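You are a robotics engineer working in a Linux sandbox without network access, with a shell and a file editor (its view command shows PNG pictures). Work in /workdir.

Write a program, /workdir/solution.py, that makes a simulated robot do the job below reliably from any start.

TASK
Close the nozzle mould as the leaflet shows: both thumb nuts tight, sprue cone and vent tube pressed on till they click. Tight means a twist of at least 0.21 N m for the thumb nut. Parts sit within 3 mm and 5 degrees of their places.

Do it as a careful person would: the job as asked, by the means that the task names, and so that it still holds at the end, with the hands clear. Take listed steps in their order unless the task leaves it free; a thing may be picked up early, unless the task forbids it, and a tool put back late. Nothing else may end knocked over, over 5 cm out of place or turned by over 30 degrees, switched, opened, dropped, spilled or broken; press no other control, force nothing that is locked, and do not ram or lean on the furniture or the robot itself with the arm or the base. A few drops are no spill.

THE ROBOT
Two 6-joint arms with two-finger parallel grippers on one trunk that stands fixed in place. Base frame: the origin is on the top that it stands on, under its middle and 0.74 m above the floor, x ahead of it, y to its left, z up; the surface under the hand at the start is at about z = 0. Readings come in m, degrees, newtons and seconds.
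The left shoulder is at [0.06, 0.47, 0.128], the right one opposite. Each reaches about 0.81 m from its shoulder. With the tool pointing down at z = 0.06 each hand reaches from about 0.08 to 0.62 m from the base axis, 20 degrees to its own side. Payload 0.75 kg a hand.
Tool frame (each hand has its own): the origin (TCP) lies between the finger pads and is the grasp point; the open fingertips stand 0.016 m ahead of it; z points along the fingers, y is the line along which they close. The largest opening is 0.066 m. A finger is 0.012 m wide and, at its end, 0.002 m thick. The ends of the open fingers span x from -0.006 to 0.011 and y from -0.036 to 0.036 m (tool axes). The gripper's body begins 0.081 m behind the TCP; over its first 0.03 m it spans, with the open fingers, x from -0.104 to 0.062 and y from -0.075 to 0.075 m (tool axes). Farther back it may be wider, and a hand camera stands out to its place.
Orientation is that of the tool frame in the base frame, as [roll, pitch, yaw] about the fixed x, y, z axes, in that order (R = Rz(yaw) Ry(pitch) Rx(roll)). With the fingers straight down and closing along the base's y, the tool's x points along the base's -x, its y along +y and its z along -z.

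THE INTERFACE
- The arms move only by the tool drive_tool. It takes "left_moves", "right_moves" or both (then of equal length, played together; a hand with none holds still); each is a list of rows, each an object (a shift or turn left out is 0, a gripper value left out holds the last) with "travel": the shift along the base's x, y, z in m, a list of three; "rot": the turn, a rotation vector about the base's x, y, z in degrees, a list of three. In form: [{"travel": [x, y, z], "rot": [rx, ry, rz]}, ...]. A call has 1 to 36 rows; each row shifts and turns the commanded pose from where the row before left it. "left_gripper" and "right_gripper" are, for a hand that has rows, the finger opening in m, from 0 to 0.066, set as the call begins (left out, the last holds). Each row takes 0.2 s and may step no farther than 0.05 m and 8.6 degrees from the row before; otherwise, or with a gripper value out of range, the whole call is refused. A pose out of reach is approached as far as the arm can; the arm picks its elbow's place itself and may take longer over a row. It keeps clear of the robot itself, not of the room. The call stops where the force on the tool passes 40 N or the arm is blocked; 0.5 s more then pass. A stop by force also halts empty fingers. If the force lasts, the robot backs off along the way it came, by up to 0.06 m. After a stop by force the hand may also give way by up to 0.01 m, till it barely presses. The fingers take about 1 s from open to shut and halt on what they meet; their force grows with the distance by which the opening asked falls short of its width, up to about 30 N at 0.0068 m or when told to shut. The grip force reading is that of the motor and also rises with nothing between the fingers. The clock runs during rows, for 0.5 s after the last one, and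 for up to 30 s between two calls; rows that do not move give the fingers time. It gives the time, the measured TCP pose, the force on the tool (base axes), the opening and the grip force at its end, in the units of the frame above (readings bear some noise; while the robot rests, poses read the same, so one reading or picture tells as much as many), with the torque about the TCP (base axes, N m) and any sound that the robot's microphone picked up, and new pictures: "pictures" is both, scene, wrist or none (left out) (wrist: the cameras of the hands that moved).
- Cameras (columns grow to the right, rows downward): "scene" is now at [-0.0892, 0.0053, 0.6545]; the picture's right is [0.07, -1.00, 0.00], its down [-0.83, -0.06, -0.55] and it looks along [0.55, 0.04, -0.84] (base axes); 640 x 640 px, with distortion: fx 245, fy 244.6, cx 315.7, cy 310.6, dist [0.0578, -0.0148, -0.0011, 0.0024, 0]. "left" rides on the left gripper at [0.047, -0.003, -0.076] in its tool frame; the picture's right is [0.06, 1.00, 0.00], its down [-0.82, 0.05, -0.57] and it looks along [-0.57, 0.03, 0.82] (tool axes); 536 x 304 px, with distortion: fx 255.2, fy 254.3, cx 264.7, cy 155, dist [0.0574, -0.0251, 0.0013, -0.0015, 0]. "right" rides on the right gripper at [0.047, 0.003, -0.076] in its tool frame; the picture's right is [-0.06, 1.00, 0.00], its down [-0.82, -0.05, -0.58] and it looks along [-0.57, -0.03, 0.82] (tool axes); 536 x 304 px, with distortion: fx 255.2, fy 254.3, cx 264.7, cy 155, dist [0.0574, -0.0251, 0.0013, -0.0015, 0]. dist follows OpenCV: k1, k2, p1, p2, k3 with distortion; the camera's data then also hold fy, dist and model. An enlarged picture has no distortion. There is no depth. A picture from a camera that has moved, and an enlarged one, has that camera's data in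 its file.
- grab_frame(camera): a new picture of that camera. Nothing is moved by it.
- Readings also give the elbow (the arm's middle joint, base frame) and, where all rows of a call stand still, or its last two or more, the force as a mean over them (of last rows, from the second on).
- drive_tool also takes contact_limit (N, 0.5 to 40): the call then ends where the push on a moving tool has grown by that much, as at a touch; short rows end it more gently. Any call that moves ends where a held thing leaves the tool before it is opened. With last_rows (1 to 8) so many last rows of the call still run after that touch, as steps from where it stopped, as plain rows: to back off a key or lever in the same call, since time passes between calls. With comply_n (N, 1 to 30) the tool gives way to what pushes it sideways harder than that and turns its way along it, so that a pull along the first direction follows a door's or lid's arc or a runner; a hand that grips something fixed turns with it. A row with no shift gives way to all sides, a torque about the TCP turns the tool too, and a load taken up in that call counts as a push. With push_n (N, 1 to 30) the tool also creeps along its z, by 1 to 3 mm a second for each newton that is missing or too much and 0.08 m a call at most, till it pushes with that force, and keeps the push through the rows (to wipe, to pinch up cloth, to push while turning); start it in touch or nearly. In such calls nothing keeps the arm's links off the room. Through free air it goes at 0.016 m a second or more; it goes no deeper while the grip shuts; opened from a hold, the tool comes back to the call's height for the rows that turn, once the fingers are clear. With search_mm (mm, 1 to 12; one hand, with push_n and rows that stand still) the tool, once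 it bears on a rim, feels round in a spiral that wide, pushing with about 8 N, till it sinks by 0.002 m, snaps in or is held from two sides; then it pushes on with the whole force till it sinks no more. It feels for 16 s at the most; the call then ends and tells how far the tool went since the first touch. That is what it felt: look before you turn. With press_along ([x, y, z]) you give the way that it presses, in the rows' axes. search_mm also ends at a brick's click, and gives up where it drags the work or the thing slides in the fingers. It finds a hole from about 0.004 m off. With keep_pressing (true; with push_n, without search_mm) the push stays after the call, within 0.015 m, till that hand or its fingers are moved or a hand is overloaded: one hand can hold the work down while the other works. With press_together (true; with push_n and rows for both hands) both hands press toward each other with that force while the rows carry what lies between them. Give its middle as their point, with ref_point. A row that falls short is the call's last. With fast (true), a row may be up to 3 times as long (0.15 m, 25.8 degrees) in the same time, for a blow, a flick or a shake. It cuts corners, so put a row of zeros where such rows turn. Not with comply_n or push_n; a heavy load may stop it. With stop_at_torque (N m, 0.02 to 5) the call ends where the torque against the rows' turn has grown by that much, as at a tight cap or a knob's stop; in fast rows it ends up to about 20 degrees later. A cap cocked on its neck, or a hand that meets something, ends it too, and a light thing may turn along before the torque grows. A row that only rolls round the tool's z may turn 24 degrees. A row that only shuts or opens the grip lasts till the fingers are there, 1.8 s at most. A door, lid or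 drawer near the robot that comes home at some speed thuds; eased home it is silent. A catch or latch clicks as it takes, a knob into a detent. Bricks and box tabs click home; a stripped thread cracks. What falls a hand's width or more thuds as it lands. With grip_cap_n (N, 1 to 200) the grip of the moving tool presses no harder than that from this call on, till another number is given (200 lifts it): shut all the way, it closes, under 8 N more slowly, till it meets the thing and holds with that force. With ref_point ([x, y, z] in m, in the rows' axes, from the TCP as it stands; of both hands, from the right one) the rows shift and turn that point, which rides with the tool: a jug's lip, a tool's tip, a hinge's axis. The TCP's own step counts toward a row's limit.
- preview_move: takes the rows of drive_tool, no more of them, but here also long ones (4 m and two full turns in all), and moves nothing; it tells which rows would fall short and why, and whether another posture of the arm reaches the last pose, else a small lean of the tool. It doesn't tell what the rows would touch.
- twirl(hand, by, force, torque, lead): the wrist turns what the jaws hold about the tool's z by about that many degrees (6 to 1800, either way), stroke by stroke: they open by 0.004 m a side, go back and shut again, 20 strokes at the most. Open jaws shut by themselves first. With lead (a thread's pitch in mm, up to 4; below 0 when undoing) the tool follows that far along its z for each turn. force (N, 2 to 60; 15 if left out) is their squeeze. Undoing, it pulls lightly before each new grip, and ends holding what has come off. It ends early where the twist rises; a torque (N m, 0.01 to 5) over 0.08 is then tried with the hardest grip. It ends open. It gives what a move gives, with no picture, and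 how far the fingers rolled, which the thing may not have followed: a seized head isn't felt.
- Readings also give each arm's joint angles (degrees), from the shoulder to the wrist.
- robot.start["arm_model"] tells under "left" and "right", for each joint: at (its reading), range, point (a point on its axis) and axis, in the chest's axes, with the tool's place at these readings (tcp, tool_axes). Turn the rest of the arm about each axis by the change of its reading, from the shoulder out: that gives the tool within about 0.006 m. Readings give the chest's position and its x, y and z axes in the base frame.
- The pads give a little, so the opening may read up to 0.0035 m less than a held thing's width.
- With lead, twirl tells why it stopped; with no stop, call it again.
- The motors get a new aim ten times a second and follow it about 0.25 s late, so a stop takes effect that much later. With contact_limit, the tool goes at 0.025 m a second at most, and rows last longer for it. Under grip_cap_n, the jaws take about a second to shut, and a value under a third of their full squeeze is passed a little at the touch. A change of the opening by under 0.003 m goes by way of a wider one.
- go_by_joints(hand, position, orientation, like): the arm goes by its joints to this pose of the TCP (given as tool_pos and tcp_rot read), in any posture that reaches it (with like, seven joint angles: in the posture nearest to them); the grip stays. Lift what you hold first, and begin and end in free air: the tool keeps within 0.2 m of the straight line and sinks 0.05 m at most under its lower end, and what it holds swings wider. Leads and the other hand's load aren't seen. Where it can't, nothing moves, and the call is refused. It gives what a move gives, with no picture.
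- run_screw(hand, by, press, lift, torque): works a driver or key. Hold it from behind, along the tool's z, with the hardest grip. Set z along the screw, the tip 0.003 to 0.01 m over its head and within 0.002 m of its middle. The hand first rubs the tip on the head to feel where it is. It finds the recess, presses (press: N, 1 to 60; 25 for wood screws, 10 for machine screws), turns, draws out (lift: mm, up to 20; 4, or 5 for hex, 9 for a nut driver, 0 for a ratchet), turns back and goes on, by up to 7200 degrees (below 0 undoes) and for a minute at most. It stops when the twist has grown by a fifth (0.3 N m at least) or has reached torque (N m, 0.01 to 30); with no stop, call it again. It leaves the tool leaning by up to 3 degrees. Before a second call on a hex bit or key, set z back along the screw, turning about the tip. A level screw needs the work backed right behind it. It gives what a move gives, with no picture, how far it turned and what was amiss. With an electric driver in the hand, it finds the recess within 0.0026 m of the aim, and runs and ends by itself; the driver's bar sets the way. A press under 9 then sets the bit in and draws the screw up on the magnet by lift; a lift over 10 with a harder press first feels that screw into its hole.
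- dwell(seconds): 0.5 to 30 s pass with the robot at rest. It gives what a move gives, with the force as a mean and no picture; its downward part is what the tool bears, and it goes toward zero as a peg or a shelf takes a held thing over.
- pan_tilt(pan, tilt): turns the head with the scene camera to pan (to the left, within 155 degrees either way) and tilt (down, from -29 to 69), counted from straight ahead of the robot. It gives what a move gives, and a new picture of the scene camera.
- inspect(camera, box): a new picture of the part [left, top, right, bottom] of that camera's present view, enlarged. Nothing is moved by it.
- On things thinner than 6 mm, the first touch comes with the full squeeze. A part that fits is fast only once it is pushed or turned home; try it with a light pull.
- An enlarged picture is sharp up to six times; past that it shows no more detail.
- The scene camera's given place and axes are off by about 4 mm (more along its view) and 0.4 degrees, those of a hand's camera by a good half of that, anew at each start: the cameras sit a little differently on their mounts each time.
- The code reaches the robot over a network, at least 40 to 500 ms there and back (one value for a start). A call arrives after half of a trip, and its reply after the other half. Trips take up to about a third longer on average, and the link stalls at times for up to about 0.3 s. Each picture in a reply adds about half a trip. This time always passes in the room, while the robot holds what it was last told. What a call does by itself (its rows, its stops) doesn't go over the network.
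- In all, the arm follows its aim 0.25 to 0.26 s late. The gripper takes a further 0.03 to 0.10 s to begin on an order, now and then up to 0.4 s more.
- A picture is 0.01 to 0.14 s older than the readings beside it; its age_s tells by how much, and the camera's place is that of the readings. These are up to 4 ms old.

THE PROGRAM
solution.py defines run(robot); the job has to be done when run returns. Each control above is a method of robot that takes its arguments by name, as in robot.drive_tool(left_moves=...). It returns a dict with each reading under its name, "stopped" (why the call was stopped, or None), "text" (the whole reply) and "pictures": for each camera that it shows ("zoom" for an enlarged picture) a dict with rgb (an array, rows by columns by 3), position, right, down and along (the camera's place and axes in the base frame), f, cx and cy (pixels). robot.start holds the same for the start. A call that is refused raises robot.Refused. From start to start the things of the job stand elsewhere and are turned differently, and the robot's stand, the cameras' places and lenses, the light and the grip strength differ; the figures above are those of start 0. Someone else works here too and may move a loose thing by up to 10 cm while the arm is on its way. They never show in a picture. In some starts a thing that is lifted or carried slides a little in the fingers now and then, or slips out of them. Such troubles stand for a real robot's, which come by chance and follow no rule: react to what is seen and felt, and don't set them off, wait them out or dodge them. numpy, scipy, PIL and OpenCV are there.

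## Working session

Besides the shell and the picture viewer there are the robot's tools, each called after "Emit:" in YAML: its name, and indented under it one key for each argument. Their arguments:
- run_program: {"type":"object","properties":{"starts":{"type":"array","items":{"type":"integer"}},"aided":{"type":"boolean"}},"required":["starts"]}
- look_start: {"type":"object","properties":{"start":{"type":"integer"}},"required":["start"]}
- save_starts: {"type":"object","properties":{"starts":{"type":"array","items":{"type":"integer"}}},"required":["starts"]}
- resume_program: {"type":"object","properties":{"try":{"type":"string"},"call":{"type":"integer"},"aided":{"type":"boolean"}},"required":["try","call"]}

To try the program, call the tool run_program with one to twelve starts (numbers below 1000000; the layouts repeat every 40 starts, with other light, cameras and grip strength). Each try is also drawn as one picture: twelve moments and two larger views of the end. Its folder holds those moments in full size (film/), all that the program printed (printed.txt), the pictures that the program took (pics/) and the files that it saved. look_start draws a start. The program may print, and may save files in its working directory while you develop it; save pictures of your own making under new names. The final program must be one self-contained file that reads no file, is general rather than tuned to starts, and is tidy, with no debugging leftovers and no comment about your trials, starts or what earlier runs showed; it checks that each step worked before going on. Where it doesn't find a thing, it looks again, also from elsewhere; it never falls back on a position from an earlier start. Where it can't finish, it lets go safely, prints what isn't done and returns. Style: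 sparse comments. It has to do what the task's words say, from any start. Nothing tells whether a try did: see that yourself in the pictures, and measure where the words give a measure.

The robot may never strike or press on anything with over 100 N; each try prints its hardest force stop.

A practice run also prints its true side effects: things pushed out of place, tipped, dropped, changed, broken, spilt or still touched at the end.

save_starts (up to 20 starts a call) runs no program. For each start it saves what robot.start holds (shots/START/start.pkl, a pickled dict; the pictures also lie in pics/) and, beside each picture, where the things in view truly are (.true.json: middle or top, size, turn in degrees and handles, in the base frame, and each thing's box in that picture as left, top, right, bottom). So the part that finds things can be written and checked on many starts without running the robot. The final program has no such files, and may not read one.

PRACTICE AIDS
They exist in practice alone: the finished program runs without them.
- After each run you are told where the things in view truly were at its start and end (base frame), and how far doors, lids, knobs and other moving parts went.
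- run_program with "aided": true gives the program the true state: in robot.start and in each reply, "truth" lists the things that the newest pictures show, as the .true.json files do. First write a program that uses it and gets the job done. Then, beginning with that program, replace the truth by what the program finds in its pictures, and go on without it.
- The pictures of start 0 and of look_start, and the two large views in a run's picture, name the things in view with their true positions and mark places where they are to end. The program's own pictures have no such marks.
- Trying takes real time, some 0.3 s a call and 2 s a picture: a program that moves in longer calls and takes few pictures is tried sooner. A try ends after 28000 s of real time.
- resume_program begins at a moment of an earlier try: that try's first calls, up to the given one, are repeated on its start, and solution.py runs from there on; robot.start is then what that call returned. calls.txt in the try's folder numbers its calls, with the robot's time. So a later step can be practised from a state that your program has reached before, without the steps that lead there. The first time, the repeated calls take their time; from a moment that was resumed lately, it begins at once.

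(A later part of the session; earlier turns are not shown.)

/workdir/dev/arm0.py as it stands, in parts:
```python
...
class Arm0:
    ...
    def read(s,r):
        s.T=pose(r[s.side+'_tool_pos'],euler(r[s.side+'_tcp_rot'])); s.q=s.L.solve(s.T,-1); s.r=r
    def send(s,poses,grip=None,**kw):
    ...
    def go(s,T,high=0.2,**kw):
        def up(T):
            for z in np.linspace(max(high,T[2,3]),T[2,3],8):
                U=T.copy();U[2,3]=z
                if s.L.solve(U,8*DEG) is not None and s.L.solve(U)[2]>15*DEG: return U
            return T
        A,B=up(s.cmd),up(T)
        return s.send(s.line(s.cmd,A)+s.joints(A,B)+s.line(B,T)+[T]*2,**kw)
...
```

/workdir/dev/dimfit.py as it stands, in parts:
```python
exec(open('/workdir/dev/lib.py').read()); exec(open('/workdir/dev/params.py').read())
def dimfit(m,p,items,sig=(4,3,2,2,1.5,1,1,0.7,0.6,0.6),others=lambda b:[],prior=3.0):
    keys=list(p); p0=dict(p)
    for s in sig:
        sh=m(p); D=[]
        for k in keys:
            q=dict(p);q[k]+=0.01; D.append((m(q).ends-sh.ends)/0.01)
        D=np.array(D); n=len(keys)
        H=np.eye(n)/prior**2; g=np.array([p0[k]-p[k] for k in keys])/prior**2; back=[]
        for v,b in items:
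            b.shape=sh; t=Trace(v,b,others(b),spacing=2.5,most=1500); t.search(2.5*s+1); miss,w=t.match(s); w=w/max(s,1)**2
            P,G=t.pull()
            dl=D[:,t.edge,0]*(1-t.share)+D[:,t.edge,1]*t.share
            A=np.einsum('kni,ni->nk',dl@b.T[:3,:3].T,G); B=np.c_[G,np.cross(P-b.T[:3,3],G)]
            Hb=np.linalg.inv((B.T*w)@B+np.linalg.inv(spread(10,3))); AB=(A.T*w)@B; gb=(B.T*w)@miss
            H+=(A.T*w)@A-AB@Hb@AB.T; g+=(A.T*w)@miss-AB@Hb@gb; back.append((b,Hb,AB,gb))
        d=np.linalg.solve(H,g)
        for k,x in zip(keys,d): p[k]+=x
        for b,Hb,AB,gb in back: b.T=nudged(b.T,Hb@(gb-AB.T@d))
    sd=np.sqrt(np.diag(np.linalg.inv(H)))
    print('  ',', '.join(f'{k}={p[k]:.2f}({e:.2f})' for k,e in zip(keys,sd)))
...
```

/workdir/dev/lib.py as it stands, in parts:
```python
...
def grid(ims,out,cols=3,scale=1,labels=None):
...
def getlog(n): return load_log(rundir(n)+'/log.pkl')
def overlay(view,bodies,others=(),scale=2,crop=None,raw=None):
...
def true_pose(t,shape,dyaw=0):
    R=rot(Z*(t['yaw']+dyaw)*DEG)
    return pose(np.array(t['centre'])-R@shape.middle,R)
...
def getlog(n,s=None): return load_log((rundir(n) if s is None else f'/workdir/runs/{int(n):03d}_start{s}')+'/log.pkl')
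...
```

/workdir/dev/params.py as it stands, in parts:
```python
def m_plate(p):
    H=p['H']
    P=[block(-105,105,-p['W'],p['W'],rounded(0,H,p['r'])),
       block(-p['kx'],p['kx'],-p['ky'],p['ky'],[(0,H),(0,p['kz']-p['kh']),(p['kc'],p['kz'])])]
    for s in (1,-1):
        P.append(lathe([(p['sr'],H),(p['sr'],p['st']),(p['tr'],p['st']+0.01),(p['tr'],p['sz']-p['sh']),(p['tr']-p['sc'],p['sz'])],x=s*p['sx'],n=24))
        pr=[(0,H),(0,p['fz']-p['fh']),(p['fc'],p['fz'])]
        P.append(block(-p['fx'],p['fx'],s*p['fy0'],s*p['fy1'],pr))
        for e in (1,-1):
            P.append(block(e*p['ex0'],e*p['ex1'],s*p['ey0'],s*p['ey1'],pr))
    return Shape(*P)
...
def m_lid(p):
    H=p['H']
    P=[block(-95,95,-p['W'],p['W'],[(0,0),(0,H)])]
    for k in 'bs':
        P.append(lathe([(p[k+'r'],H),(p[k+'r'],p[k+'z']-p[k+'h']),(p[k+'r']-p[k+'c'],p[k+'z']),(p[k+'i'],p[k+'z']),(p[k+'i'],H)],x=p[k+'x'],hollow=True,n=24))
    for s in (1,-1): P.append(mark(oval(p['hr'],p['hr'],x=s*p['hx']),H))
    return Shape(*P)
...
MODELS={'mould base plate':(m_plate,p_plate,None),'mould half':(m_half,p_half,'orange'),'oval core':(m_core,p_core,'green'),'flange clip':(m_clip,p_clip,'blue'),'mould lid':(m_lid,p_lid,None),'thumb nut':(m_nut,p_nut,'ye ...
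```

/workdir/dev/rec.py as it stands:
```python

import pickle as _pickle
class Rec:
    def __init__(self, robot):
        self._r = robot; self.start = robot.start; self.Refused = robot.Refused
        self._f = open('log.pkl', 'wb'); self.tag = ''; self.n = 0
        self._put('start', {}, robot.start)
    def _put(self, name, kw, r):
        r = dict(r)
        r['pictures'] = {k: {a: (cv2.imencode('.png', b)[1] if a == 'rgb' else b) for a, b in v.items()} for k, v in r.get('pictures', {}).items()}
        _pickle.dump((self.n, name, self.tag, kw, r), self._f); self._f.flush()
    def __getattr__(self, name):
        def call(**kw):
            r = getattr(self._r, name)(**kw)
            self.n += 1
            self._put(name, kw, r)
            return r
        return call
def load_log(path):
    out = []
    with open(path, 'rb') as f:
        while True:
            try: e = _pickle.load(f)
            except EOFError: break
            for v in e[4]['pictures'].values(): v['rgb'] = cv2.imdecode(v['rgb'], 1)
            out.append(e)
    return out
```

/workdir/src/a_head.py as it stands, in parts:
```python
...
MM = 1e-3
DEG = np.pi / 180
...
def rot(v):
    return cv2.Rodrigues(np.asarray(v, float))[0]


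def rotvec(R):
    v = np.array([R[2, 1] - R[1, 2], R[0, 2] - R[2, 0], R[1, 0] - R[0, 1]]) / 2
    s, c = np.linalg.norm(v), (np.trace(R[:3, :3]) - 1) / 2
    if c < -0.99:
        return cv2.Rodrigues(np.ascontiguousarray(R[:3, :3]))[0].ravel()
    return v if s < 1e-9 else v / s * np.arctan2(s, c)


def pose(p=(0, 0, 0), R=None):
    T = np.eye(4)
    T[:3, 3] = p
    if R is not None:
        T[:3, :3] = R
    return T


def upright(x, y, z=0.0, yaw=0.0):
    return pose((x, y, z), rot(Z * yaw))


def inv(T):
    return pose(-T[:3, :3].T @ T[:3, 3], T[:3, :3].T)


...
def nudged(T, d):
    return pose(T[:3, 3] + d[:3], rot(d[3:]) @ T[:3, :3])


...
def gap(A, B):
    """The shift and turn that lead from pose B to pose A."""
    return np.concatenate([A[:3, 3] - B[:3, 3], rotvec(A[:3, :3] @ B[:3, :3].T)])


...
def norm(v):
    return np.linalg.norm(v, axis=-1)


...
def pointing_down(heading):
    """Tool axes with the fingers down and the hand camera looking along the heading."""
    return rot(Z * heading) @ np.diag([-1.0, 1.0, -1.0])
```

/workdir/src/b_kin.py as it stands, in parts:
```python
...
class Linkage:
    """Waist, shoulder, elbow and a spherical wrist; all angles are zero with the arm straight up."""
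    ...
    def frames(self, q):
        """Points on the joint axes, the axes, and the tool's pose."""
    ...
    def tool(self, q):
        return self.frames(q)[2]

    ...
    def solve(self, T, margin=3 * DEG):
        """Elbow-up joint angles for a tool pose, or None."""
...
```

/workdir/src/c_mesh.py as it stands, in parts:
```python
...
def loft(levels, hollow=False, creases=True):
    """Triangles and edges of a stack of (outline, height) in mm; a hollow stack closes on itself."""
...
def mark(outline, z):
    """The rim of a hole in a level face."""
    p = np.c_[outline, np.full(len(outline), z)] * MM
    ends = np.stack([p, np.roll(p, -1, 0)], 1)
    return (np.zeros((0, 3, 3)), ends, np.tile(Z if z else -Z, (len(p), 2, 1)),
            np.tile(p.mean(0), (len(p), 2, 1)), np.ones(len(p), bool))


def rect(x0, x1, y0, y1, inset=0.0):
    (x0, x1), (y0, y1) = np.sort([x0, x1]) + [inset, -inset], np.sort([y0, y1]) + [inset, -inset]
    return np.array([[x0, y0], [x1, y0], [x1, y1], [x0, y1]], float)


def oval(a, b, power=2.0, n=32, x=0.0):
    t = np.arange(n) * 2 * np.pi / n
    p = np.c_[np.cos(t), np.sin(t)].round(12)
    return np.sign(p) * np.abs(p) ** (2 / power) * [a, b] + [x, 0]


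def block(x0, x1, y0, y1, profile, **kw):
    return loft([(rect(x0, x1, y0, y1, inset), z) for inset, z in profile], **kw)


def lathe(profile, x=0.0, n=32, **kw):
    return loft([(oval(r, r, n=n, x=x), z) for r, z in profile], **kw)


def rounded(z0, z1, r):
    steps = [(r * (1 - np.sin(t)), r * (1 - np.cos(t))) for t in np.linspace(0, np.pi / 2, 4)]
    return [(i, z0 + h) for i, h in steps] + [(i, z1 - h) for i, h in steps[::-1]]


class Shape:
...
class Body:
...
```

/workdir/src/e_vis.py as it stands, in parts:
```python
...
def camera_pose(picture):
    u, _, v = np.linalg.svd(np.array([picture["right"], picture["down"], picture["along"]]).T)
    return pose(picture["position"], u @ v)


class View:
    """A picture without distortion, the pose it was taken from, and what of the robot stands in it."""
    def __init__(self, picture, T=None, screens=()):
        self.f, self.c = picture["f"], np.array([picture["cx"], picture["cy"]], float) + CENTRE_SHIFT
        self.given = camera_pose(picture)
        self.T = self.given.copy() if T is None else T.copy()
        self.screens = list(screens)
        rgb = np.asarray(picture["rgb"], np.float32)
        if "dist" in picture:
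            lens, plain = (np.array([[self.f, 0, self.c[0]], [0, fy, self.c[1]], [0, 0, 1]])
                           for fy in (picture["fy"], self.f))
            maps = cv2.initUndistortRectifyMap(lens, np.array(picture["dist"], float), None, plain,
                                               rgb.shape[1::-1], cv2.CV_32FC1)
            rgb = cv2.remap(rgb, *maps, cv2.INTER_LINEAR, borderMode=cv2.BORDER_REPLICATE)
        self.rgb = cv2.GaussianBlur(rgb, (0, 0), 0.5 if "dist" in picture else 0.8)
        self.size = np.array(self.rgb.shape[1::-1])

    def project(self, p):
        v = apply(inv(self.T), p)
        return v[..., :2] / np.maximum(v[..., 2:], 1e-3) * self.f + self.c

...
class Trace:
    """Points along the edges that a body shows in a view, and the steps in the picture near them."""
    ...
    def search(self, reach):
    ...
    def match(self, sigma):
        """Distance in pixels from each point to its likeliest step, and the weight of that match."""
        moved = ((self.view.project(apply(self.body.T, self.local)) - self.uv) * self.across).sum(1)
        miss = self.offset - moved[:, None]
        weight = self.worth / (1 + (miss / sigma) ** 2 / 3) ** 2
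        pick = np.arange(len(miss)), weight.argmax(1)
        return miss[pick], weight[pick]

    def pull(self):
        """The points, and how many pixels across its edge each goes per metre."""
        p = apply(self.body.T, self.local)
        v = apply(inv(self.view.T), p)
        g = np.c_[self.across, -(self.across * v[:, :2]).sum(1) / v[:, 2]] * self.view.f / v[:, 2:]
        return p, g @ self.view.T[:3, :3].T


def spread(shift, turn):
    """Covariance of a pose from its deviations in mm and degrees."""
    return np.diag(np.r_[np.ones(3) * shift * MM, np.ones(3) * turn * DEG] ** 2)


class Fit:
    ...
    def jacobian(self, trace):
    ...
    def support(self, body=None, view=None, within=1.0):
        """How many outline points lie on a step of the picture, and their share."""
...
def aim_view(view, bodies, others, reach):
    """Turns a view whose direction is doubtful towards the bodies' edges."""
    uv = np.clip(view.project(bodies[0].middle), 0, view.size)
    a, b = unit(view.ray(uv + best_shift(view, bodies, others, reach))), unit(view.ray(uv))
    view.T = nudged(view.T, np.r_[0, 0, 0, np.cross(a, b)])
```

View /tmp/m.png

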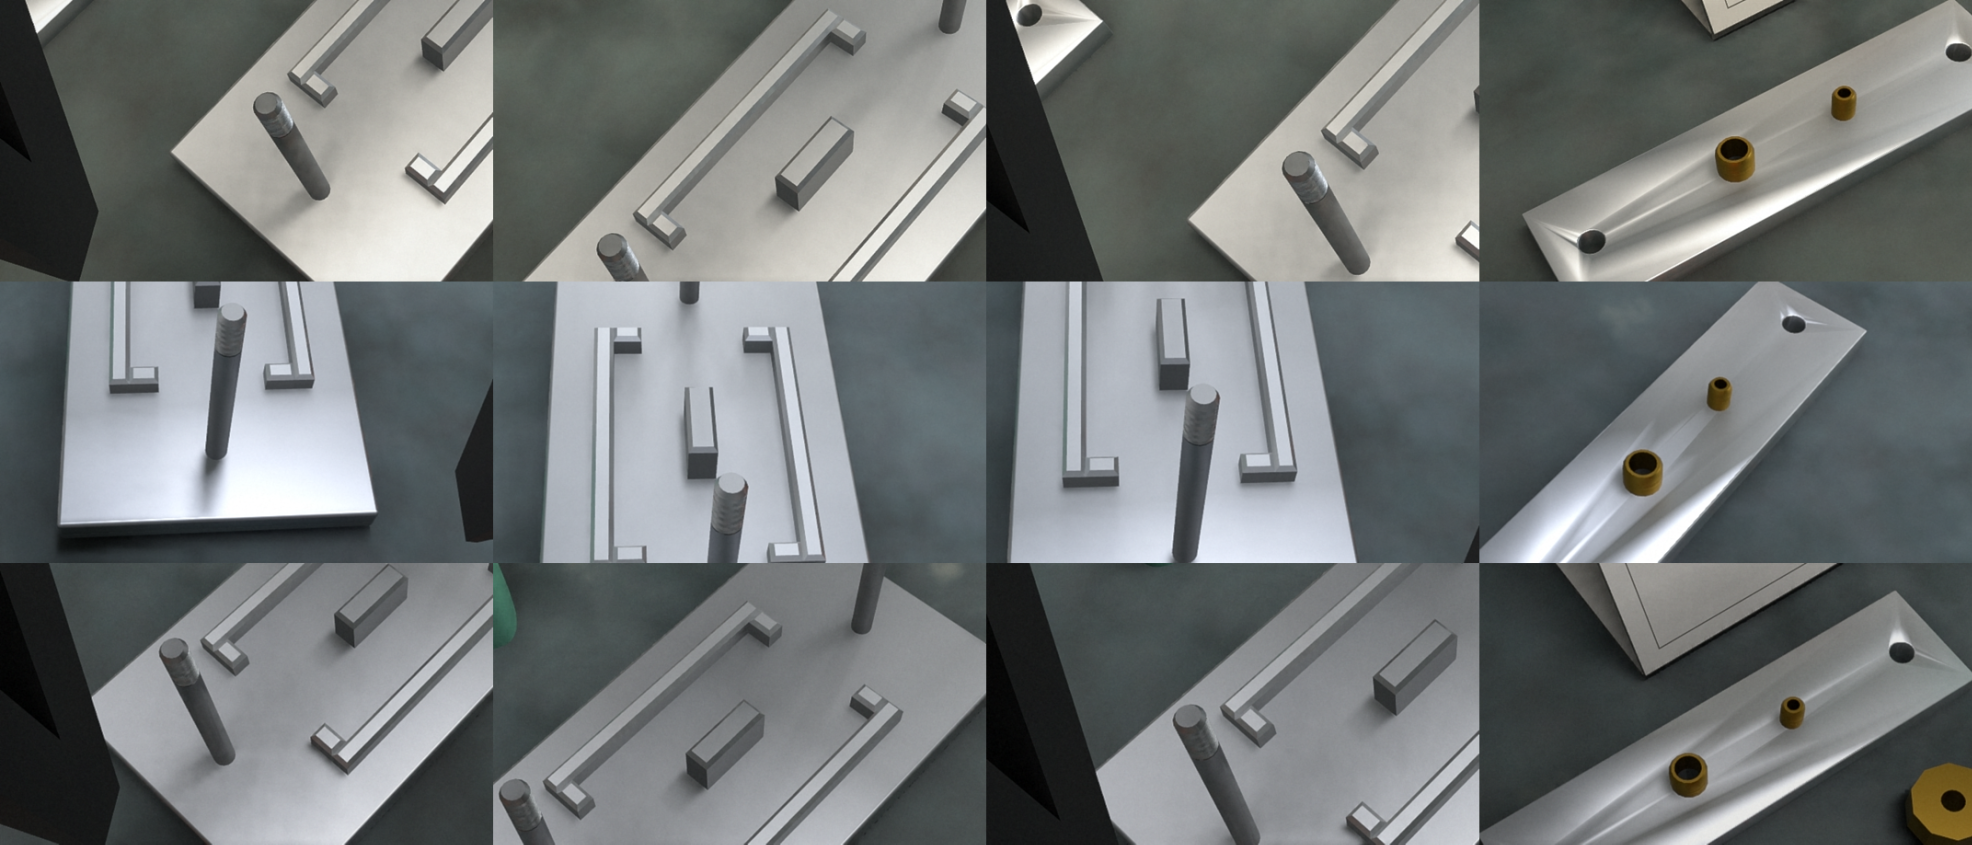

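```bash
cd /workdir && python3 - <<'EOF'
s=open('dev/params.py').read()
s=s.replace("block(-105,105,-p['W'],p['W'],rounded(0,H,p['r']))","block(-p['L'],p['L'],-p['W'],p['W'],[(-p['r'],0),(0,H)])")
s=s.replace("x=s*p['sx'],n=24","x=s*78,n=24").replace("x=s*p['hx']","x=s*78").replace("block(-95,95,-p['W'],p['W'],[(0,0),(0,H)])","block(-p['L'],p['L'],-p['W'],p['W'],[(-p['r'],0),(0,H)])")
import re
s=re.sub(r"p_plate=.*","p_plate=dict(L=104,W=54,H=10,r=1,kx=15,ky=5,kz=24,kh=1.5,kc=1.5,sr=3.9,st=78,tr=4,sz=92,sh=1.5,sc=1,fz=17,fh=1.5,fc=1.5,fx=53.6,fy0=30.6,fy1=37.6,ex0=46.6,ex1=53.6,ey0=20,ey1=31.5)",s)
s=re.sub(r"p_lid=.*","p_lid=dict(L=94.4,r=0.5,W=24.5,H=10,br=7,bz=20,bh=2,bc=1,bi=4.5,bx=-20,sr=4.3,sz=20,sh=2,sc=1,si=2.3,sx=25,hr=4.8)",s)
open('dev/params.py','w').write(s)
s=open('dev/dimfit.py').read()
a=s.index("        for v,b in items:"); b=s.index("            Hb=")
s=s[:a]+"""        for vs,b in items:
            b.shape=sh; acc=[]
            for v in vs if isinstance(vs,list) else [vs]:
                t=Trace(v,b,others(b),spacing=2.5,most=1500)
                if len(t.uv)<4: continue
                t.search(2.5*s+1); miss,w=t.match(s); w=w/max(s,1)**2
                P,G=t.pull()
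                dl=D[:,t.edge,0]*(1-t.share)+D[:,t.edge,1]*t.share
                acc.append((np.einsum('kni,ni->nk',dl@b.T[:3,:3].T,G),np.c_[G,np.cross(P-b.T[:3,3],G)],miss,w))
            A,B,miss,w=(np.concatenate(x) for x in zip(*acc))
"""+s[b:]
open('dev/dimfit.py','w').write(s)
EOF
cat > /tmp/t.py <<'EOF'
__name__='x'; exec(open('/workdir/dev/dimfit.py').read())
logs={s:getlog(7,s) for s in (2,3,9,21,27,35)}
ims=[]
for nm in ('mould base plate','mould lid'):
  m,p,c=MODELS[nm]
  for rep in range(2):
    sh=m(p); items=[];meta=[]
    for s,log in logs.items():
        for kind in ('scene','tile'):
            E=[(tag[1],r['pictures']['zoom']) for n,name,tag,kw,r in log if name=='inspect' and tag[0]==kind and tag[1]['name']==nm]
            if not E: continue
            b=Body(sh,true_pose(E[0][0],sh),c); vs=[View(e[1]) for e in E]
            v=vs[min(1,len(vs)-1)]; aim_view(v,[b],[],v.f*(6 if kind=='tile' else 1.5)*DEG)
            for u in vs: u.T=v.T.copy()
            F=Fit([(v,b) for v in vs],{b:spread(10,4)},reach=20)
            if rep: print(s,kind,round(F.support()[1],2),end='; ')
            if F.support()[1]>0.5: items.append((vs,b)); meta.append((kind,E[0][0]))
    dimfit(m,p,items,sig=(2,1.5,1,1,0.7,0.6,0.6),prior=0.5)
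  for (vs,b),(kind,t) in zip(items,meta):
    if kind=='scene': print('dist ratio',norm(b.T[:3,3]-vs[0].T[:3,3])/norm(np.r_[t['centre'][:2],0]-vs[0].given[:3,3]), rotvec(inv(b.T)@vs[0].T@inv(vs[0].given)@upright(0,0,0,t['yaw']*DEG))/DEG)
  ims+=[overlay(items[0][0][0],[items[0][1]],scale=1)[140:500],overlay(items[1][0][1],[items[1][1]],scale=1.2),overlay(items[-1][0][0],[items[-1][1]],scale=1.2)]
grid(ims,'/tmp/m.png',3)
EOF
python3 /tmp/t.py
```

```text
   L=103.53(0.02), W=53.70(0.01), H=10.30(0.11), r=0.94(0.05), kx=14.95(0.02), ky=4.94(0.01), kz=25.13(0.36), kh=0.37(0.36), kc=1.50(0.50), sr=3.96(0.01), st=77.86(0.12), tr=4.00(0.01), sz=92.27(0.11), sh=1.61(0.04), sc=1.05(0.02), fz=18.49(0.11), fh=1.78(0.02), fc=1.41(0.01), fx=53.68(0.02), fy0=30.48(0.01), fy1=37.72(0.01), ex0=46.32(0.02), ex1=53.68(0.02), ey0=19.91(0.02), ey1=30.43(0.02)
2 scene 0.82; 2 tile 0.77; 3 scene 0.95; 3 tile 0.88; 9 scene 0.92; 9 tile 0.93; 21 scene 0.92; 21 tile 0.93; 27 scene 0.97; 27 tile 0.94; 35 scene 0.96; 35 tile 0.81;    L=103.57(0.02), W=53.69(0.01), H=12.06(0.10), r=0.05(0.05), kx=14.96(0.02), ky=4.97(0.01), kz=26.00(0.36), kh=-0.50(0.36), kc=1.50(0.50), sr=3.96(0.01), st=78.66(0.10), tr=3.99(0.01), sz=94.01(0.10), sh=1.61(0.06), sc=1.02(0.02), fz=20.23(0.10), fh=1.75(0.02), fc=1.42(0.01), fx=53.70(0.02), fy0=30.47(0.01), fy1=37.73(0.01), ex0=46.32(0.01), ex1=53.69(0.01), ey0=19.90(0.01), ey1=30.42(0.02)
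dist ratio 0.99652261998686 [-0.3077  0.0305  0.4886]
dist ratio 0.991885229312446 [-0.1085 -0.0942  0.1504]
dist ratio 0.9955648418637036 [-0.0486  0.3492 -0.1175]
dist ratio 0.9878568554225692 [-0.2005 -0.2609 -0.3934]
dist ratio 0.9921302839433911 [-0.4685  0.11    0.1025]
dist ratio 0.9891593595670537 [-0.478  -0.1659 -0.067 ]
   L=94.27(0.03), r=-0.23(0.05), W=24.84(0.02), H=10.18(0.07), br=6.81(0.02), bz=20.05(0.08), bh=1.39(0.08), bc=0.90(0.03), bi=4.74(0.02), bx=-19.93(0.03), sr=4.33(0.02), sz=20.08(0.09), sh=1.47(0.11), sc=0.90(0.04), si=2.20(0.03), sx=25.81(0.03), hr=4.83(0.02)
2 scene 0.98; 2 tile 0.25; 3 scene 0.98; 3 tile 0.68; 9 scene 0.98; 9 tile 0.9; 21 scene 0.95; 21 tile 0.8; 27 scene 0.84; 27 tile 0.78; 35 scene 0.97; 35 tile 0.84;    L=94.27(0.03), r=-0.39(0.04), W=24.76(0.02), H=10.41(0.07), br=6.80(0.02), bz=20.35(0.08), bh=1.40(0.08), bc=0.90(0.03), bi=4.74(0.02), bx=-19.86(0.03), sr=4.32(0.02), sz=20.38(0.08), sh=1.46(0.10), sc=0.90(0.04), si=2.21(0.03), sx=25.86(0.03), hr=4.82(0.02)
dist ratio 0.9985012916524352 [-0.1207  0.1179  0.1397]
dist ratio 0.9946665367178515 [ 0.1232 -0.1263 -0.0546]
dist ratio 0.9981232606163166 [ 0.211   0.0668 -0.5059]
dist ratio 0.9957708748339837 [ 0.3734  1.0429 -1.2925]
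dist ratio 0.9951393639995495 [ 0.2854  0.0961 -0.1255]
dist ratio 0.990194139936616 [-0.1912  0.0532  0.1588]Traceback (most recent call last):
  File "/tmp/t.py", line 21, in <module>
    ims+=[overlay(items[0][0][0],[items[0][1]],scale=1)[140:500],overlay(items[1][0][1],[items[1][1]],scale=1.2),overlay(items[-1][0][0],[items[-1][1]],scale=1.2)]
                                                                         ~~~~~~~~~~~^^^
IndexError: list index out of range
```

View /tmp/m.png

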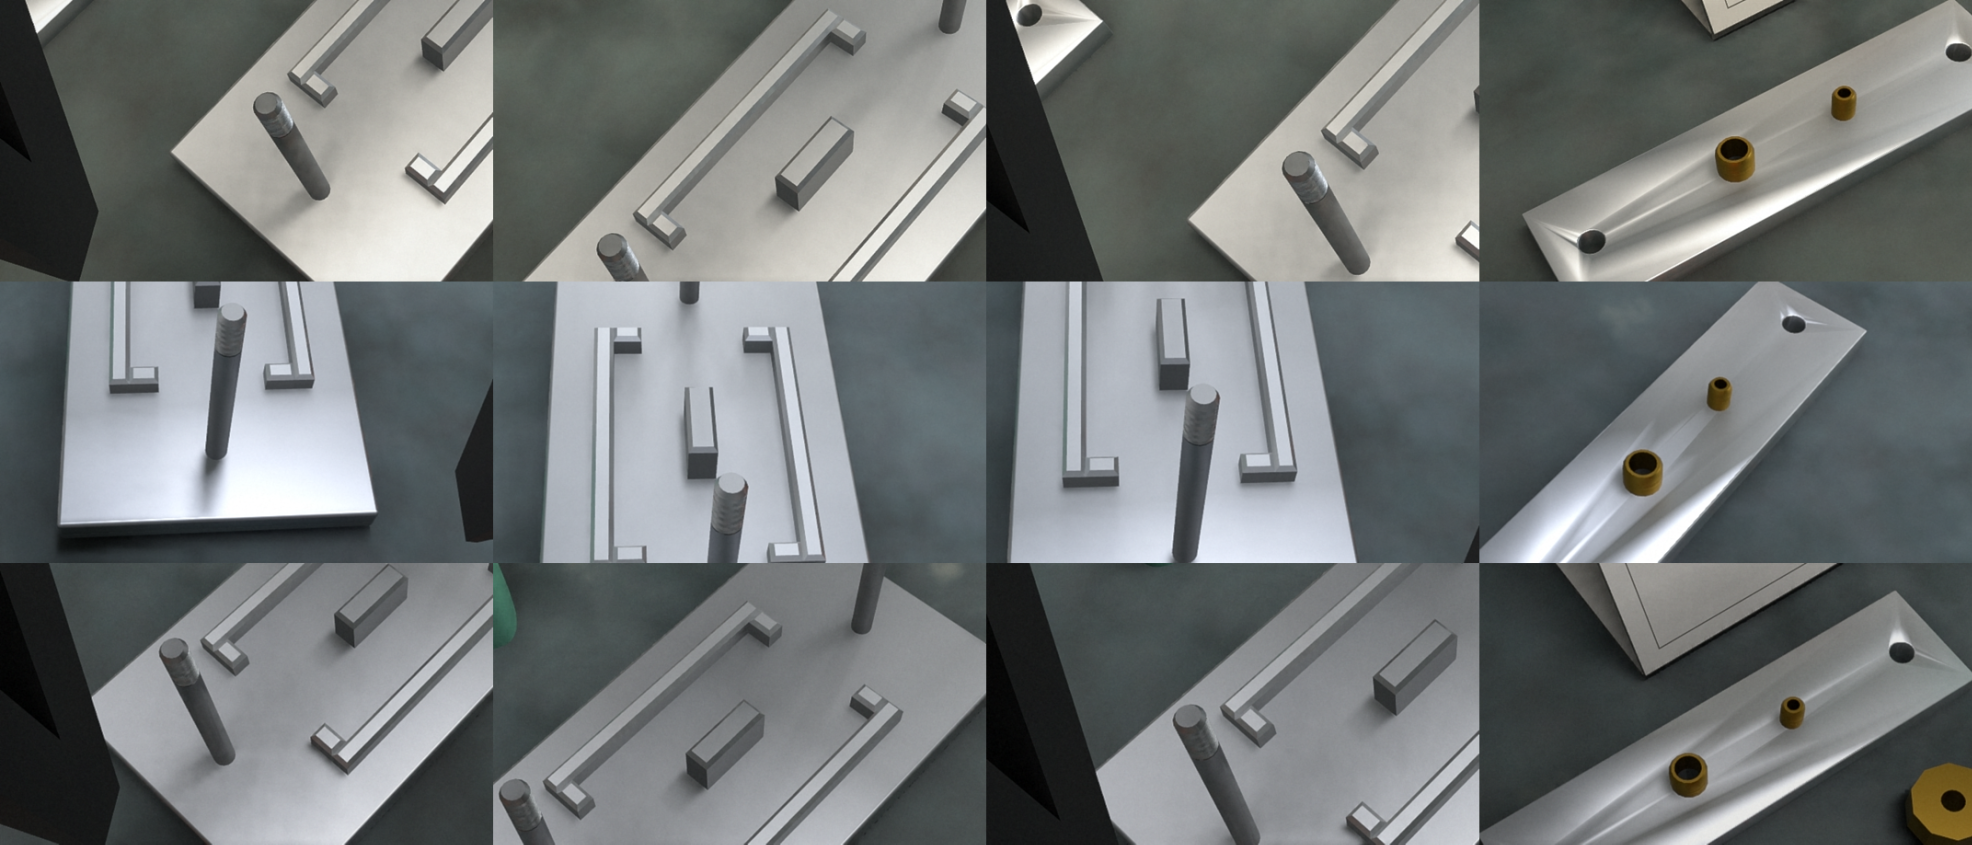

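```bash
cd /workdir && cat > src/d_parts.py <<'EOF'


# ---------------------------------------------------------------- the parts, in mm

CENTRE_SHIFT = 0.0
DECK, STUD, STUD_TOP, SPRUE, VENT = 12.0, 78.5, 94.5, -20.0, 26.0


def plate_shape():
    pieces = [block(-104.25, 104.25, -54.05, 54.05, [(-0.1, 0), (0, DECK)]),
              block(-15, 15, -5, 5, [(0, DECK), (0, 25.5), (1.4, 27.2)])]
    fence = [(0, DECK), (0, 18.5), (1.4, 20.2)]
    for s in (1, -1):
        pieces.append(lathe([(4, DECK), (4, STUD_TOP - 1.6), (3, STUD_TOP)], x=s * STUD, n=24))
        pieces.append(block(-54, 54, s * 30.65, s * 38, fence))
        pieces += [block(e * 46.6, e * 54, s * 20, s * 30.65, fence) for e in (1, -1)]
    return Shape(*pieces)


def half_shape():
    outline = np.vstack([[[46, 0], [46, 30], [-46, 30], [-46, 0]], oval(33.9, 17.8, 2.8, 40)[20::-1]])
    flanges = [loft([(rect(s * 46, s * 64, 0, t), z) for t, z in ((9, 0), (9, 48), (6, 54))]) for s in (1, -1)]
    return Shape(loft([(outline, 0), (outline, 56)]),
                 block(-6.7, 6.7, 27, 53.5, rounded(14.2, 53.8, 0.7), creases=False), *flanges)


def clip_shape():
    side = np.array([[11.5, 15.65], [-11.5, 15.65], [-11.5, 9.6], [4.45, 9.6]])
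    return Shape(loft([(np.vstack([side, side[::-1] * [1, -1]]), z) for z in (0, 44)]))


def lid_shape():
    spigots = [lathe([(r, 10), (r, 18.6), (r - 0.9, 20), (bore, 20), (bore, 10)], x=x, n=24, hollow=True)
               for x, r, bore in ((SPRUE, 6.85, 4.77), (VENT, 4.35, 2.22))]
    holes = [mark(oval(4.85, 4.85, x=x), z) for x in (STUD, -STUD) for z in (0, 10)]
    return Shape(block(-94.9, 94.9, -24.95, 24.95, [(0, 0), (0, 10)]), *spigots, *holes)


def nut_shape():
    corners = oval(15, 15, n=10)
    head = (corners[:, None] + (np.roll(corners, -1, 0) - corners)[:, None] * np.arange(3)[:, None] / 3).reshape(-1, 2)
    collar, bore = oval(8, 8, n=30), oval(4.24, 4.24, n=30)
    return Shape(loft([(collar, 0), (collar, 5), (head, 5), (head, 16), (bore, 16), (bore, 0)], hollow=True))


SHAPES = {
    "plate": plate_shape(), "half": half_shape(), "clip": clip_shape(), "lid": lid_shape(), "nut": nut_shape(),
    "core": Shape(loft([(oval(29, 13.05, 2.85, 48), 0), (oval(26, 10.05, 2.85, 48), 50)])),
    "cone": Shape(lathe([(12.05, 0), (12.05, 12), (21.05, 28), (21.05, 38), (18.87, 38), (18.87, 30), (5, 14.8),
                         (5, 12), (7.2, 12), (7.2, 0)], hollow=True)),
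    "tube": Shape(lathe([(7.82, 0), (7.82, 40), (4.72, 40), (4.72, 0)], hollow=True)),
}
PAINT = {"core": "green", "half": "orange", "clip": "blue", "nut": "yellow", "tube": "red"}
EOF
cat >> dev/lib.py <<'EOF'
KIND={'mould base plate':'plate','mould half':'half','oval core':'core','flange clip':'clip','mould lid':'lid','thumb nut':'nut','sprue cone':'cone','vent tube':'tube'}
def euler(a):
    r,p,y=np.array(a)*DEG
    return rot(Z*y)@rot(Y*p)@rot(X*r)
def toolT(r,s): return pose(r[s+'_tool_pos'],euler(r[s+'_tcp_rot']))
for _f in ('/tmp/m.png','/tmp/m2.png'):
    if os.path.exists(_f): os.remove(_f)
EOF
cat > dev/kin1.py <<'EOF'
exec(open('/workdir/dev/lib.py').read())
log=getlog(6); st=log[0][4]
L=Linkage(st['arm_model']['left'],np.array(st['chest position']))
M=inv(toolT(st,'left'))@camera_pose(st['pictures']['left'])
data=[]
for n,name,tag,kw,r in log:
    if name=='drive_tool': last=r
    if name=='inspect' and tag[0]['name'] in('mould base plate','mould lid'):
        k=KIND[tag[0]['name']]; b=Body(SHAPES[k],upright(*tag[0]['centre'][:2],0,tag[0]['yaw']*DEG)); T0=b.T.copy()
        v=View(r['pictures']['zoom']); aim_view(v,[b],[],v.f*7*DEG)
        F=Fit([(v,b)],{b:spread(10,4)},reach=20)
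        C=T0@inv(b.T)@v.T
        q=L.solve(v.given@inv(M),-1)
        w=np.r_[last['left_mean force'],last['left_torque']]
        if F.support()[1]>0.65: data.append((n,k,q,C,L.jacobian(q).T@w,F.support()[1],T0))
        if n%12==1: print(n,k,round(F.support()[1],2),gap(C@inv(M),v.given@inv(M))/[MM,MM,MM,DEG,DEG,DEG])
pickle.dump((data,M,st['arm_model']['left'],st['chest position']),open('/tmp/kin.pkl','wb')); print(len(data))
EOF
python3 dev/kin1.py; cat > dev/kin2.py <<'EOF'
exec(open('/workdir/dev/lib.py').read())
from scipy.optimize import least_squares
np.set_printoptions(precision=2)
data,M,am,ch=pickle.load(open('/tmp/kin.pkl','rb')); L=Linkage(am,np.array(ch))
U=np.array([MM]*3+[DEG]*3)
def grav(q):
    P,A,T=L.frames(q); w=P[3]
    ms=[(0.8,P[1]+(P[2]-P[1])*0.68,1),(0.8,P[2]+(w-P[2])*0.35,2),(0.32,P[2]+(w-P[2])*0.83,3),(1.0,w+T[:3,2]*0.085,4)]
    return np.array([sum(np.cross(p-P[j],-9.81*m*Z)@A[j] for m,p,k in ms if k>=j) for j in range(6)])
def res(x,use):
    off,mnt,base,g,bl,lid,gain=x.reshape(7,6)*np.array(use)[:,None]
    out=[]
    for n,k,q,C,tau,s,T0 in data:
        if k=='lid': C=nudged(T0,lid*U)@inv(T0)@C
        T=nudged(np.eye(4),base*U)@L.tool(q+(off+g*grav(q)+bl*np.tanh(tau/0.05)+gain*q)*DEG)@nudged(M,mnt*U)
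        d=gap(C@inv(M),T@inv(M))/U
        out.append(d*[1,1,1,4,4,4])
    return np.r_[np.ravel(out),x*0.03]
for use in ([1,1,0,0,0,1,0],[1,1,0,1,0,1,0],[1,1,1,1,0,1,0],[1,1,1,1,1,1,0],[1,1,1,1,1,1,1]):
    s=least_squares(res,np.zeros(42),args=(use,),loss='soft_l1',max_nfev=12)
    r=s.fun[:-42].reshape(-1,6)/[1,1,1,4,4,4]
    print(use,'rms',r.std(0),'med',np.median(abs(r),0)*1.48)
    for nm,x,u in zip('off mnt base g bl lid gain'.split(),s.x.reshape(7,6),use):
        if u and nm!='lid': print('   ',nm,x)
EOF
python3 dev/kin2.py
```

```text
97 plate 0.86 [-1.2411  1.1964 -2.9453 -0.8766 -1.7445 -3.6312]
109 plate 0.9 [-4.1463  2.4371 -3.7097  0.0912 -2.7595 -3.75  ]
121 plate 0.97 [-3.4003 -4.9663 -1.6378 -0.3891 -0.2227 -3.8731]
133 plate 0.89 [-1.5468 -6.5958  1.2841  0.4387 -1.6432 -4.4692]
145 plate 0.7 [ 2.1898 -5.1433 -0.5817 -0.293  -1.6008 -4.2165]
157 plate 0.85 [ 2.2759 -1.4274 -0.0215  0.0882 -1.7446 -4.236 ]
64
[1, 1, 0, 0, 0, 1, 0] rms [3.33 1.01 3.26 0.45 1.33 0.16] med [0.76 0.63 0.81 0.14 0.27 0.11]
    off [-0.88 -0.12  0.56  1.35 -1.27  0.84]
    mnt [-0.45 -1.94 -1.92 -0.09  0.14  2.46]
[1, 1, 0, 1, 0, 1, 0] rms [3.32 0.98 3.23 0.46 1.34 0.15] med [0.65 0.6  0.69 0.15 0.23 0.1 ]
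    off [-0.87 -0.27  0.62  1.34 -1.21  0.84]
    mnt [-0.48 -1.94 -1.53 -0.09  0.13  2.46]
    g [ 0.    0.02 -0.02  0.44  0.06 -0.  ]
[1, 1, 1, 1, 0, 1, 0] rms [3.23 0.84 3.23 0.44 1.33 0.15] med [0.51 0.3  0.72 0.13 0.17 0.09]
    off [-0.91 -0.45  0.98  1.4  -0.85  1.39]
    mnt [-0.57 -1.16 -3.48 -0.05  0.08  2.38]
    base [-0.29 -0.57 -6.94  0.44  0.34  0.56]
    g [-0.   -0.01 -0.24 -0.48 -0.05  0.  ]
[1, 1, 1, 1, 1, 1, 0] rms [3.21 0.83 3.22 0.44 1.33 0.15] med [0.48 0.37 0.73 0.13 0.2  0.08]
    off [-0.89 -0.43  1.09  1.4  -0.86  1.39]
    mnt [-0.6  -1.15 -3.46 -0.05  0.09  2.38]
    base [-0.31 -0.85 -6.41  0.36  0.29  0.53]
    g [-0.   -0.   -0.25 -0.28 -0.09 -0.  ]
    bl [-0.02 -0.01  0.    0.04 -0.03 -0.02]
[1, 1, 1, 1, 1, 1, 1] rms [3.21 0.82 3.2  0.44 1.32 0.14] med [0.52 0.36 0.67 0.11 0.19 0.1 ]
    off [-0.69 -1.22  2.    1.38 -1.47  1.38]
    mnt [-0.76 -1.17 -2.73 -0.04  0.13  2.39]
    base [-0.32 -1.35 -5.53  0.25  0.19  0.46]
    g [-0.    0.17 -0.51  0.86  1.07 -0.  ]
    bl [-0.03 -0.02 -0.01  0.03  0.01 -0.  ]
    gain [ 0.14 -1.09  0.12  0.7   0.56  0.01]
```

```bash
cd /workdir && cat > /tmp/t.py <<'EOF'
exec(open('/workdir/dev/lib.py').read())
logs={s:getlog(7,s) for s in (2,3,9,21,27,35)}
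for s,log in logs.items():
    ov=[r['pictures']['scene'] for n,name,tag,kw,r in log if tag==('overview',) and r['pictures']][-1]
    out=[]
    for n,name,tag,kw,r in log:
        if name=='inspect' and tag[0]=='scene' and KIND[tag[1]['name']] in('half','clip','core','plate'):
            k=KIND[tag[1]['name']]; b=Body(SHAPES[k],true_pose(tag[1],SHAPES[k]),PAINT.get(k))
            v=View(r['pictures']['zoom']); aim_view(v,[b],[],v.f*1.5*DEG); F=Fit([(v,b)],{b:spread(5,1)})
            w=View(ov,v.T); u0=w.project(b.middle); Fit([(w,b)],{b:spread([3,3,0.01],0.01)},reach=3); out.append(w.project(b.middle)-u0)
    print(s,np.mean(out,0),np.std(out,0),ov['cx'],ov['cy'])
# friction
np.set_printoptions(precision=3)
for s,log in logs.items():
    st=log[0][4]; L=Linkage(st['arm_model']['left'],np.array(st['chest position']))
    cmd=toolT(st,'left'); D=[]; qp=None
    for n,name,tag,kw,r in log:
        if name=='drive_tool' and 'left_moves' in kw:
            for row in kw['left_moves']: cmd=nudged(cmd,np.r_[row['travel'],np.array(row['rot'])*DEG])
            q=L.solve(toolT(r,'left'),-1)
            if tag==('fric',): D.append(np.r_[(L.solve(cmd,-1)-q)/DEG,-L.jacobian(q).T@np.r_[r['left_ft_force'],r['left_torque']],(q-qp)/DEG])
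            qp=q
    D=np.array(D); e,t,m=D[:,:6],D[:,6:12],D[:,12:]
    K=np.array([np.polyfit(e[:,j],t[:,j],1) for j in range(6)])
    print(s,'K',K[:,0],'e0',-K[:,1]/K[:,0],'res deg',((t-K[:,1])/K[:,0]-e).std(0))
    up=[e[m[:,j]>0.15,j] for j in range(6)];dn=[e[m[:,j]<-0.15,j] for j in range(6)]
    print('   band',np.array([(np.mean(a)-np.mean(b))/2 for a,b in zip(up,dn)]),'mid',np.array([(np.mean(a)+np.mean(b))/2 for a,b in zip(up,dn)]),'sd',np.array([(np.std(a)+np.std(b))/2 for a,b in zip(up,dn)]))
EOF
python3 /tmp/t.py 2>&1 | grep -v Warn
```

```text
2 [-0.3627 -0.3621] [0.0467 0.1095] 315.7 310.6
3 [-0.3562 -0.2643] [0.0443 0.1256] 315.7 310.6
9 [-0.3677 -0.3105] [0.0598 0.104 ] 315.7 310.6
21 [-0.3007 -0.3188] [0.11   0.1228] 315.7 310.6
27 [-0.3195 -0.2492] [0.0726 0.117 ] 315.7 310.6
35 [-0.3852 -0.2676] [0.0943 0.1146] 315.7 310.6
2 K [ 0.026 -0.237  2.296  0.12  -1.597 -0.018] e0 [ 0.085 -0.915 -0.862 -0.152  0.344  0.073] res deg [9.446 2.553 0.516 1.017 0.663 1.543]
   band [0.052 0.499 0.363 0.083 0.056 0.075] mid [ 0.101  0.245 -1.111 -0.084  0.619  0.085] sd [0.135 0.077 0.449 0.171 0.357 0.194]
3 K [ 0.172  0.206  3.47   0.225 -0.284  0.032] e0 [ 0.386  1.175 -0.493  0.153  1.417  0.008] res deg [1.412 2.429 0.351 0.486 3.871 0.66 ]
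   band [ 0.139  0.746  0.159  0.082  0.077 -0.056] mid [-0.021  0.016 -0.456 -0.031  0.035  0.124] sd [0.128 0.257 0.221 0.109 0.218 0.173]
9 K [ 0.368 -0.011  3.051  0.384  0.446  0.003] e0 [ -0.08  -11.22   -0.279   0.01   -0.464  -2.895] res deg [ 0.602 51.483  0.359  0.281  1.899 10.721]
   band [0.061 0.352 0.32  0.071 0.014 0.033] mid [-0.015  0.14  -0.331  0.044  0.059 -0.085] sd [0.077 0.07  0.088 0.128 0.221 0.121]
21 K [ 0.339 -0.183  3.739  0.075 -2.137  0.017] e0 [-0.027 -1.079 -0.379 -0.431  0.144 -0.032] res deg [0.607 3.216 0.206 1.253 0.452 1.482]
   band [0.132 0.704 0.34  0.136 0.036 0.133] mid [ 0.035 -0.082 -0.451 -0.052  0.139 -0.109] sd [0.1   0.113 0.256 0.129 0.225 0.164]
27 K [ 0.112 -0.055  2.685  0.052 -1.002 -0.022] e0 [-0.398 -0.997 -0.286 -0.158  0.138  0.158] res deg [1.862 9.683 0.366 2.014 0.892 1.147]
   band [0.08  0.613 0.597 0.116 0.056 0.026] mid [-0.06   0.462 -0.529  0.183 -0.146 -0.058] sd [0.12  0.15  0.197 0.191 0.346 0.184]
35 K [ 0.23   0.316  2.229  0.11  -0.657  0.001] e0 [ 0.167  1.485 -0.559  0.028  0.163  2.931] res deg [ 1.018  1.443  0.373  1.283  1.146 16.726]
   band [0.093 0.668 0.392 0.045 0.077 0.112] mid [ 0.127  0.565 -0.46  -0.049 -0.086  0.04 ] sd [0.166 0.273 0.26  0.133 0.299 0.193]
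```

```bash
cd /workdir && sed -i '/^CENTRE_SHIFT/d' src/d_parts.py && sed -i 's/ + CENTRE_SHIFT/ - 0.5/' src/e_vis.py && cat > dev/exp3.py <<'EOF'

def show(r,tag,h='left'):
    std=('t:','left_','right_','chest','head','left joints','right joints')
    print(tag, r['t'], r[h+'_tool_pos'], r[h+'_tcp_rot'], r.get(h+'_mean force',r[h+'_ft_force']), [l for l in r['text'].split('\n') if not l.startswith(std)])
def run(robot):
    robot=Rec(robot)
    L,R=Arm0(robot,'left'),Arm0(robot,'right')
    rng=np.random.default_rng(int(robot.start['left_tool_pos'][0]*1e4))
    R.go(pose([0.3,-0.5,0.25],pointing_down(0)))
    r=robot.go_by_joints(hand='left',position=[0.33,0.15,0.2],orientation=[180,0,180]); show(r,'gbj')
    L.cmd=pose([0.33,0.15,0.2],pointing_down(0))
    show(L.send([L.cmd]*3),'zero')
    robot.tag=('fric',)
    for k in range(80):
        q=L.L.solve(L.cmd)+rng.normal(0,0.6,6)*DEG
        if k%10==0: q=L.L.solve(pose([rng.uniform(0.2,0.38),rng.uniform(0.05,0.25),0.15],pointing_down(rng.uniform(-2,1)))); L.go(L.L.tool(q),high=0.15); q0=q
        q=q0+(q-q0)*0.8
        L.send([L.L.tool(q)]*4)
    robot.tag=('reset',)
    for i in range(3):
        show(robot.drive_tool(left_moves=[{'travel':[0,0.003*(-1)**i,0]}]*8,contact_limit=0.5),'lim')
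        show(robot.drive_tool(left_moves=[{}]*4),'zero')
EOF
cat src/a_head.py src/b_kin.py dev/rec.py dev/arm0.py dev/exp3.py > solution.py
```

```text
(no output)
```

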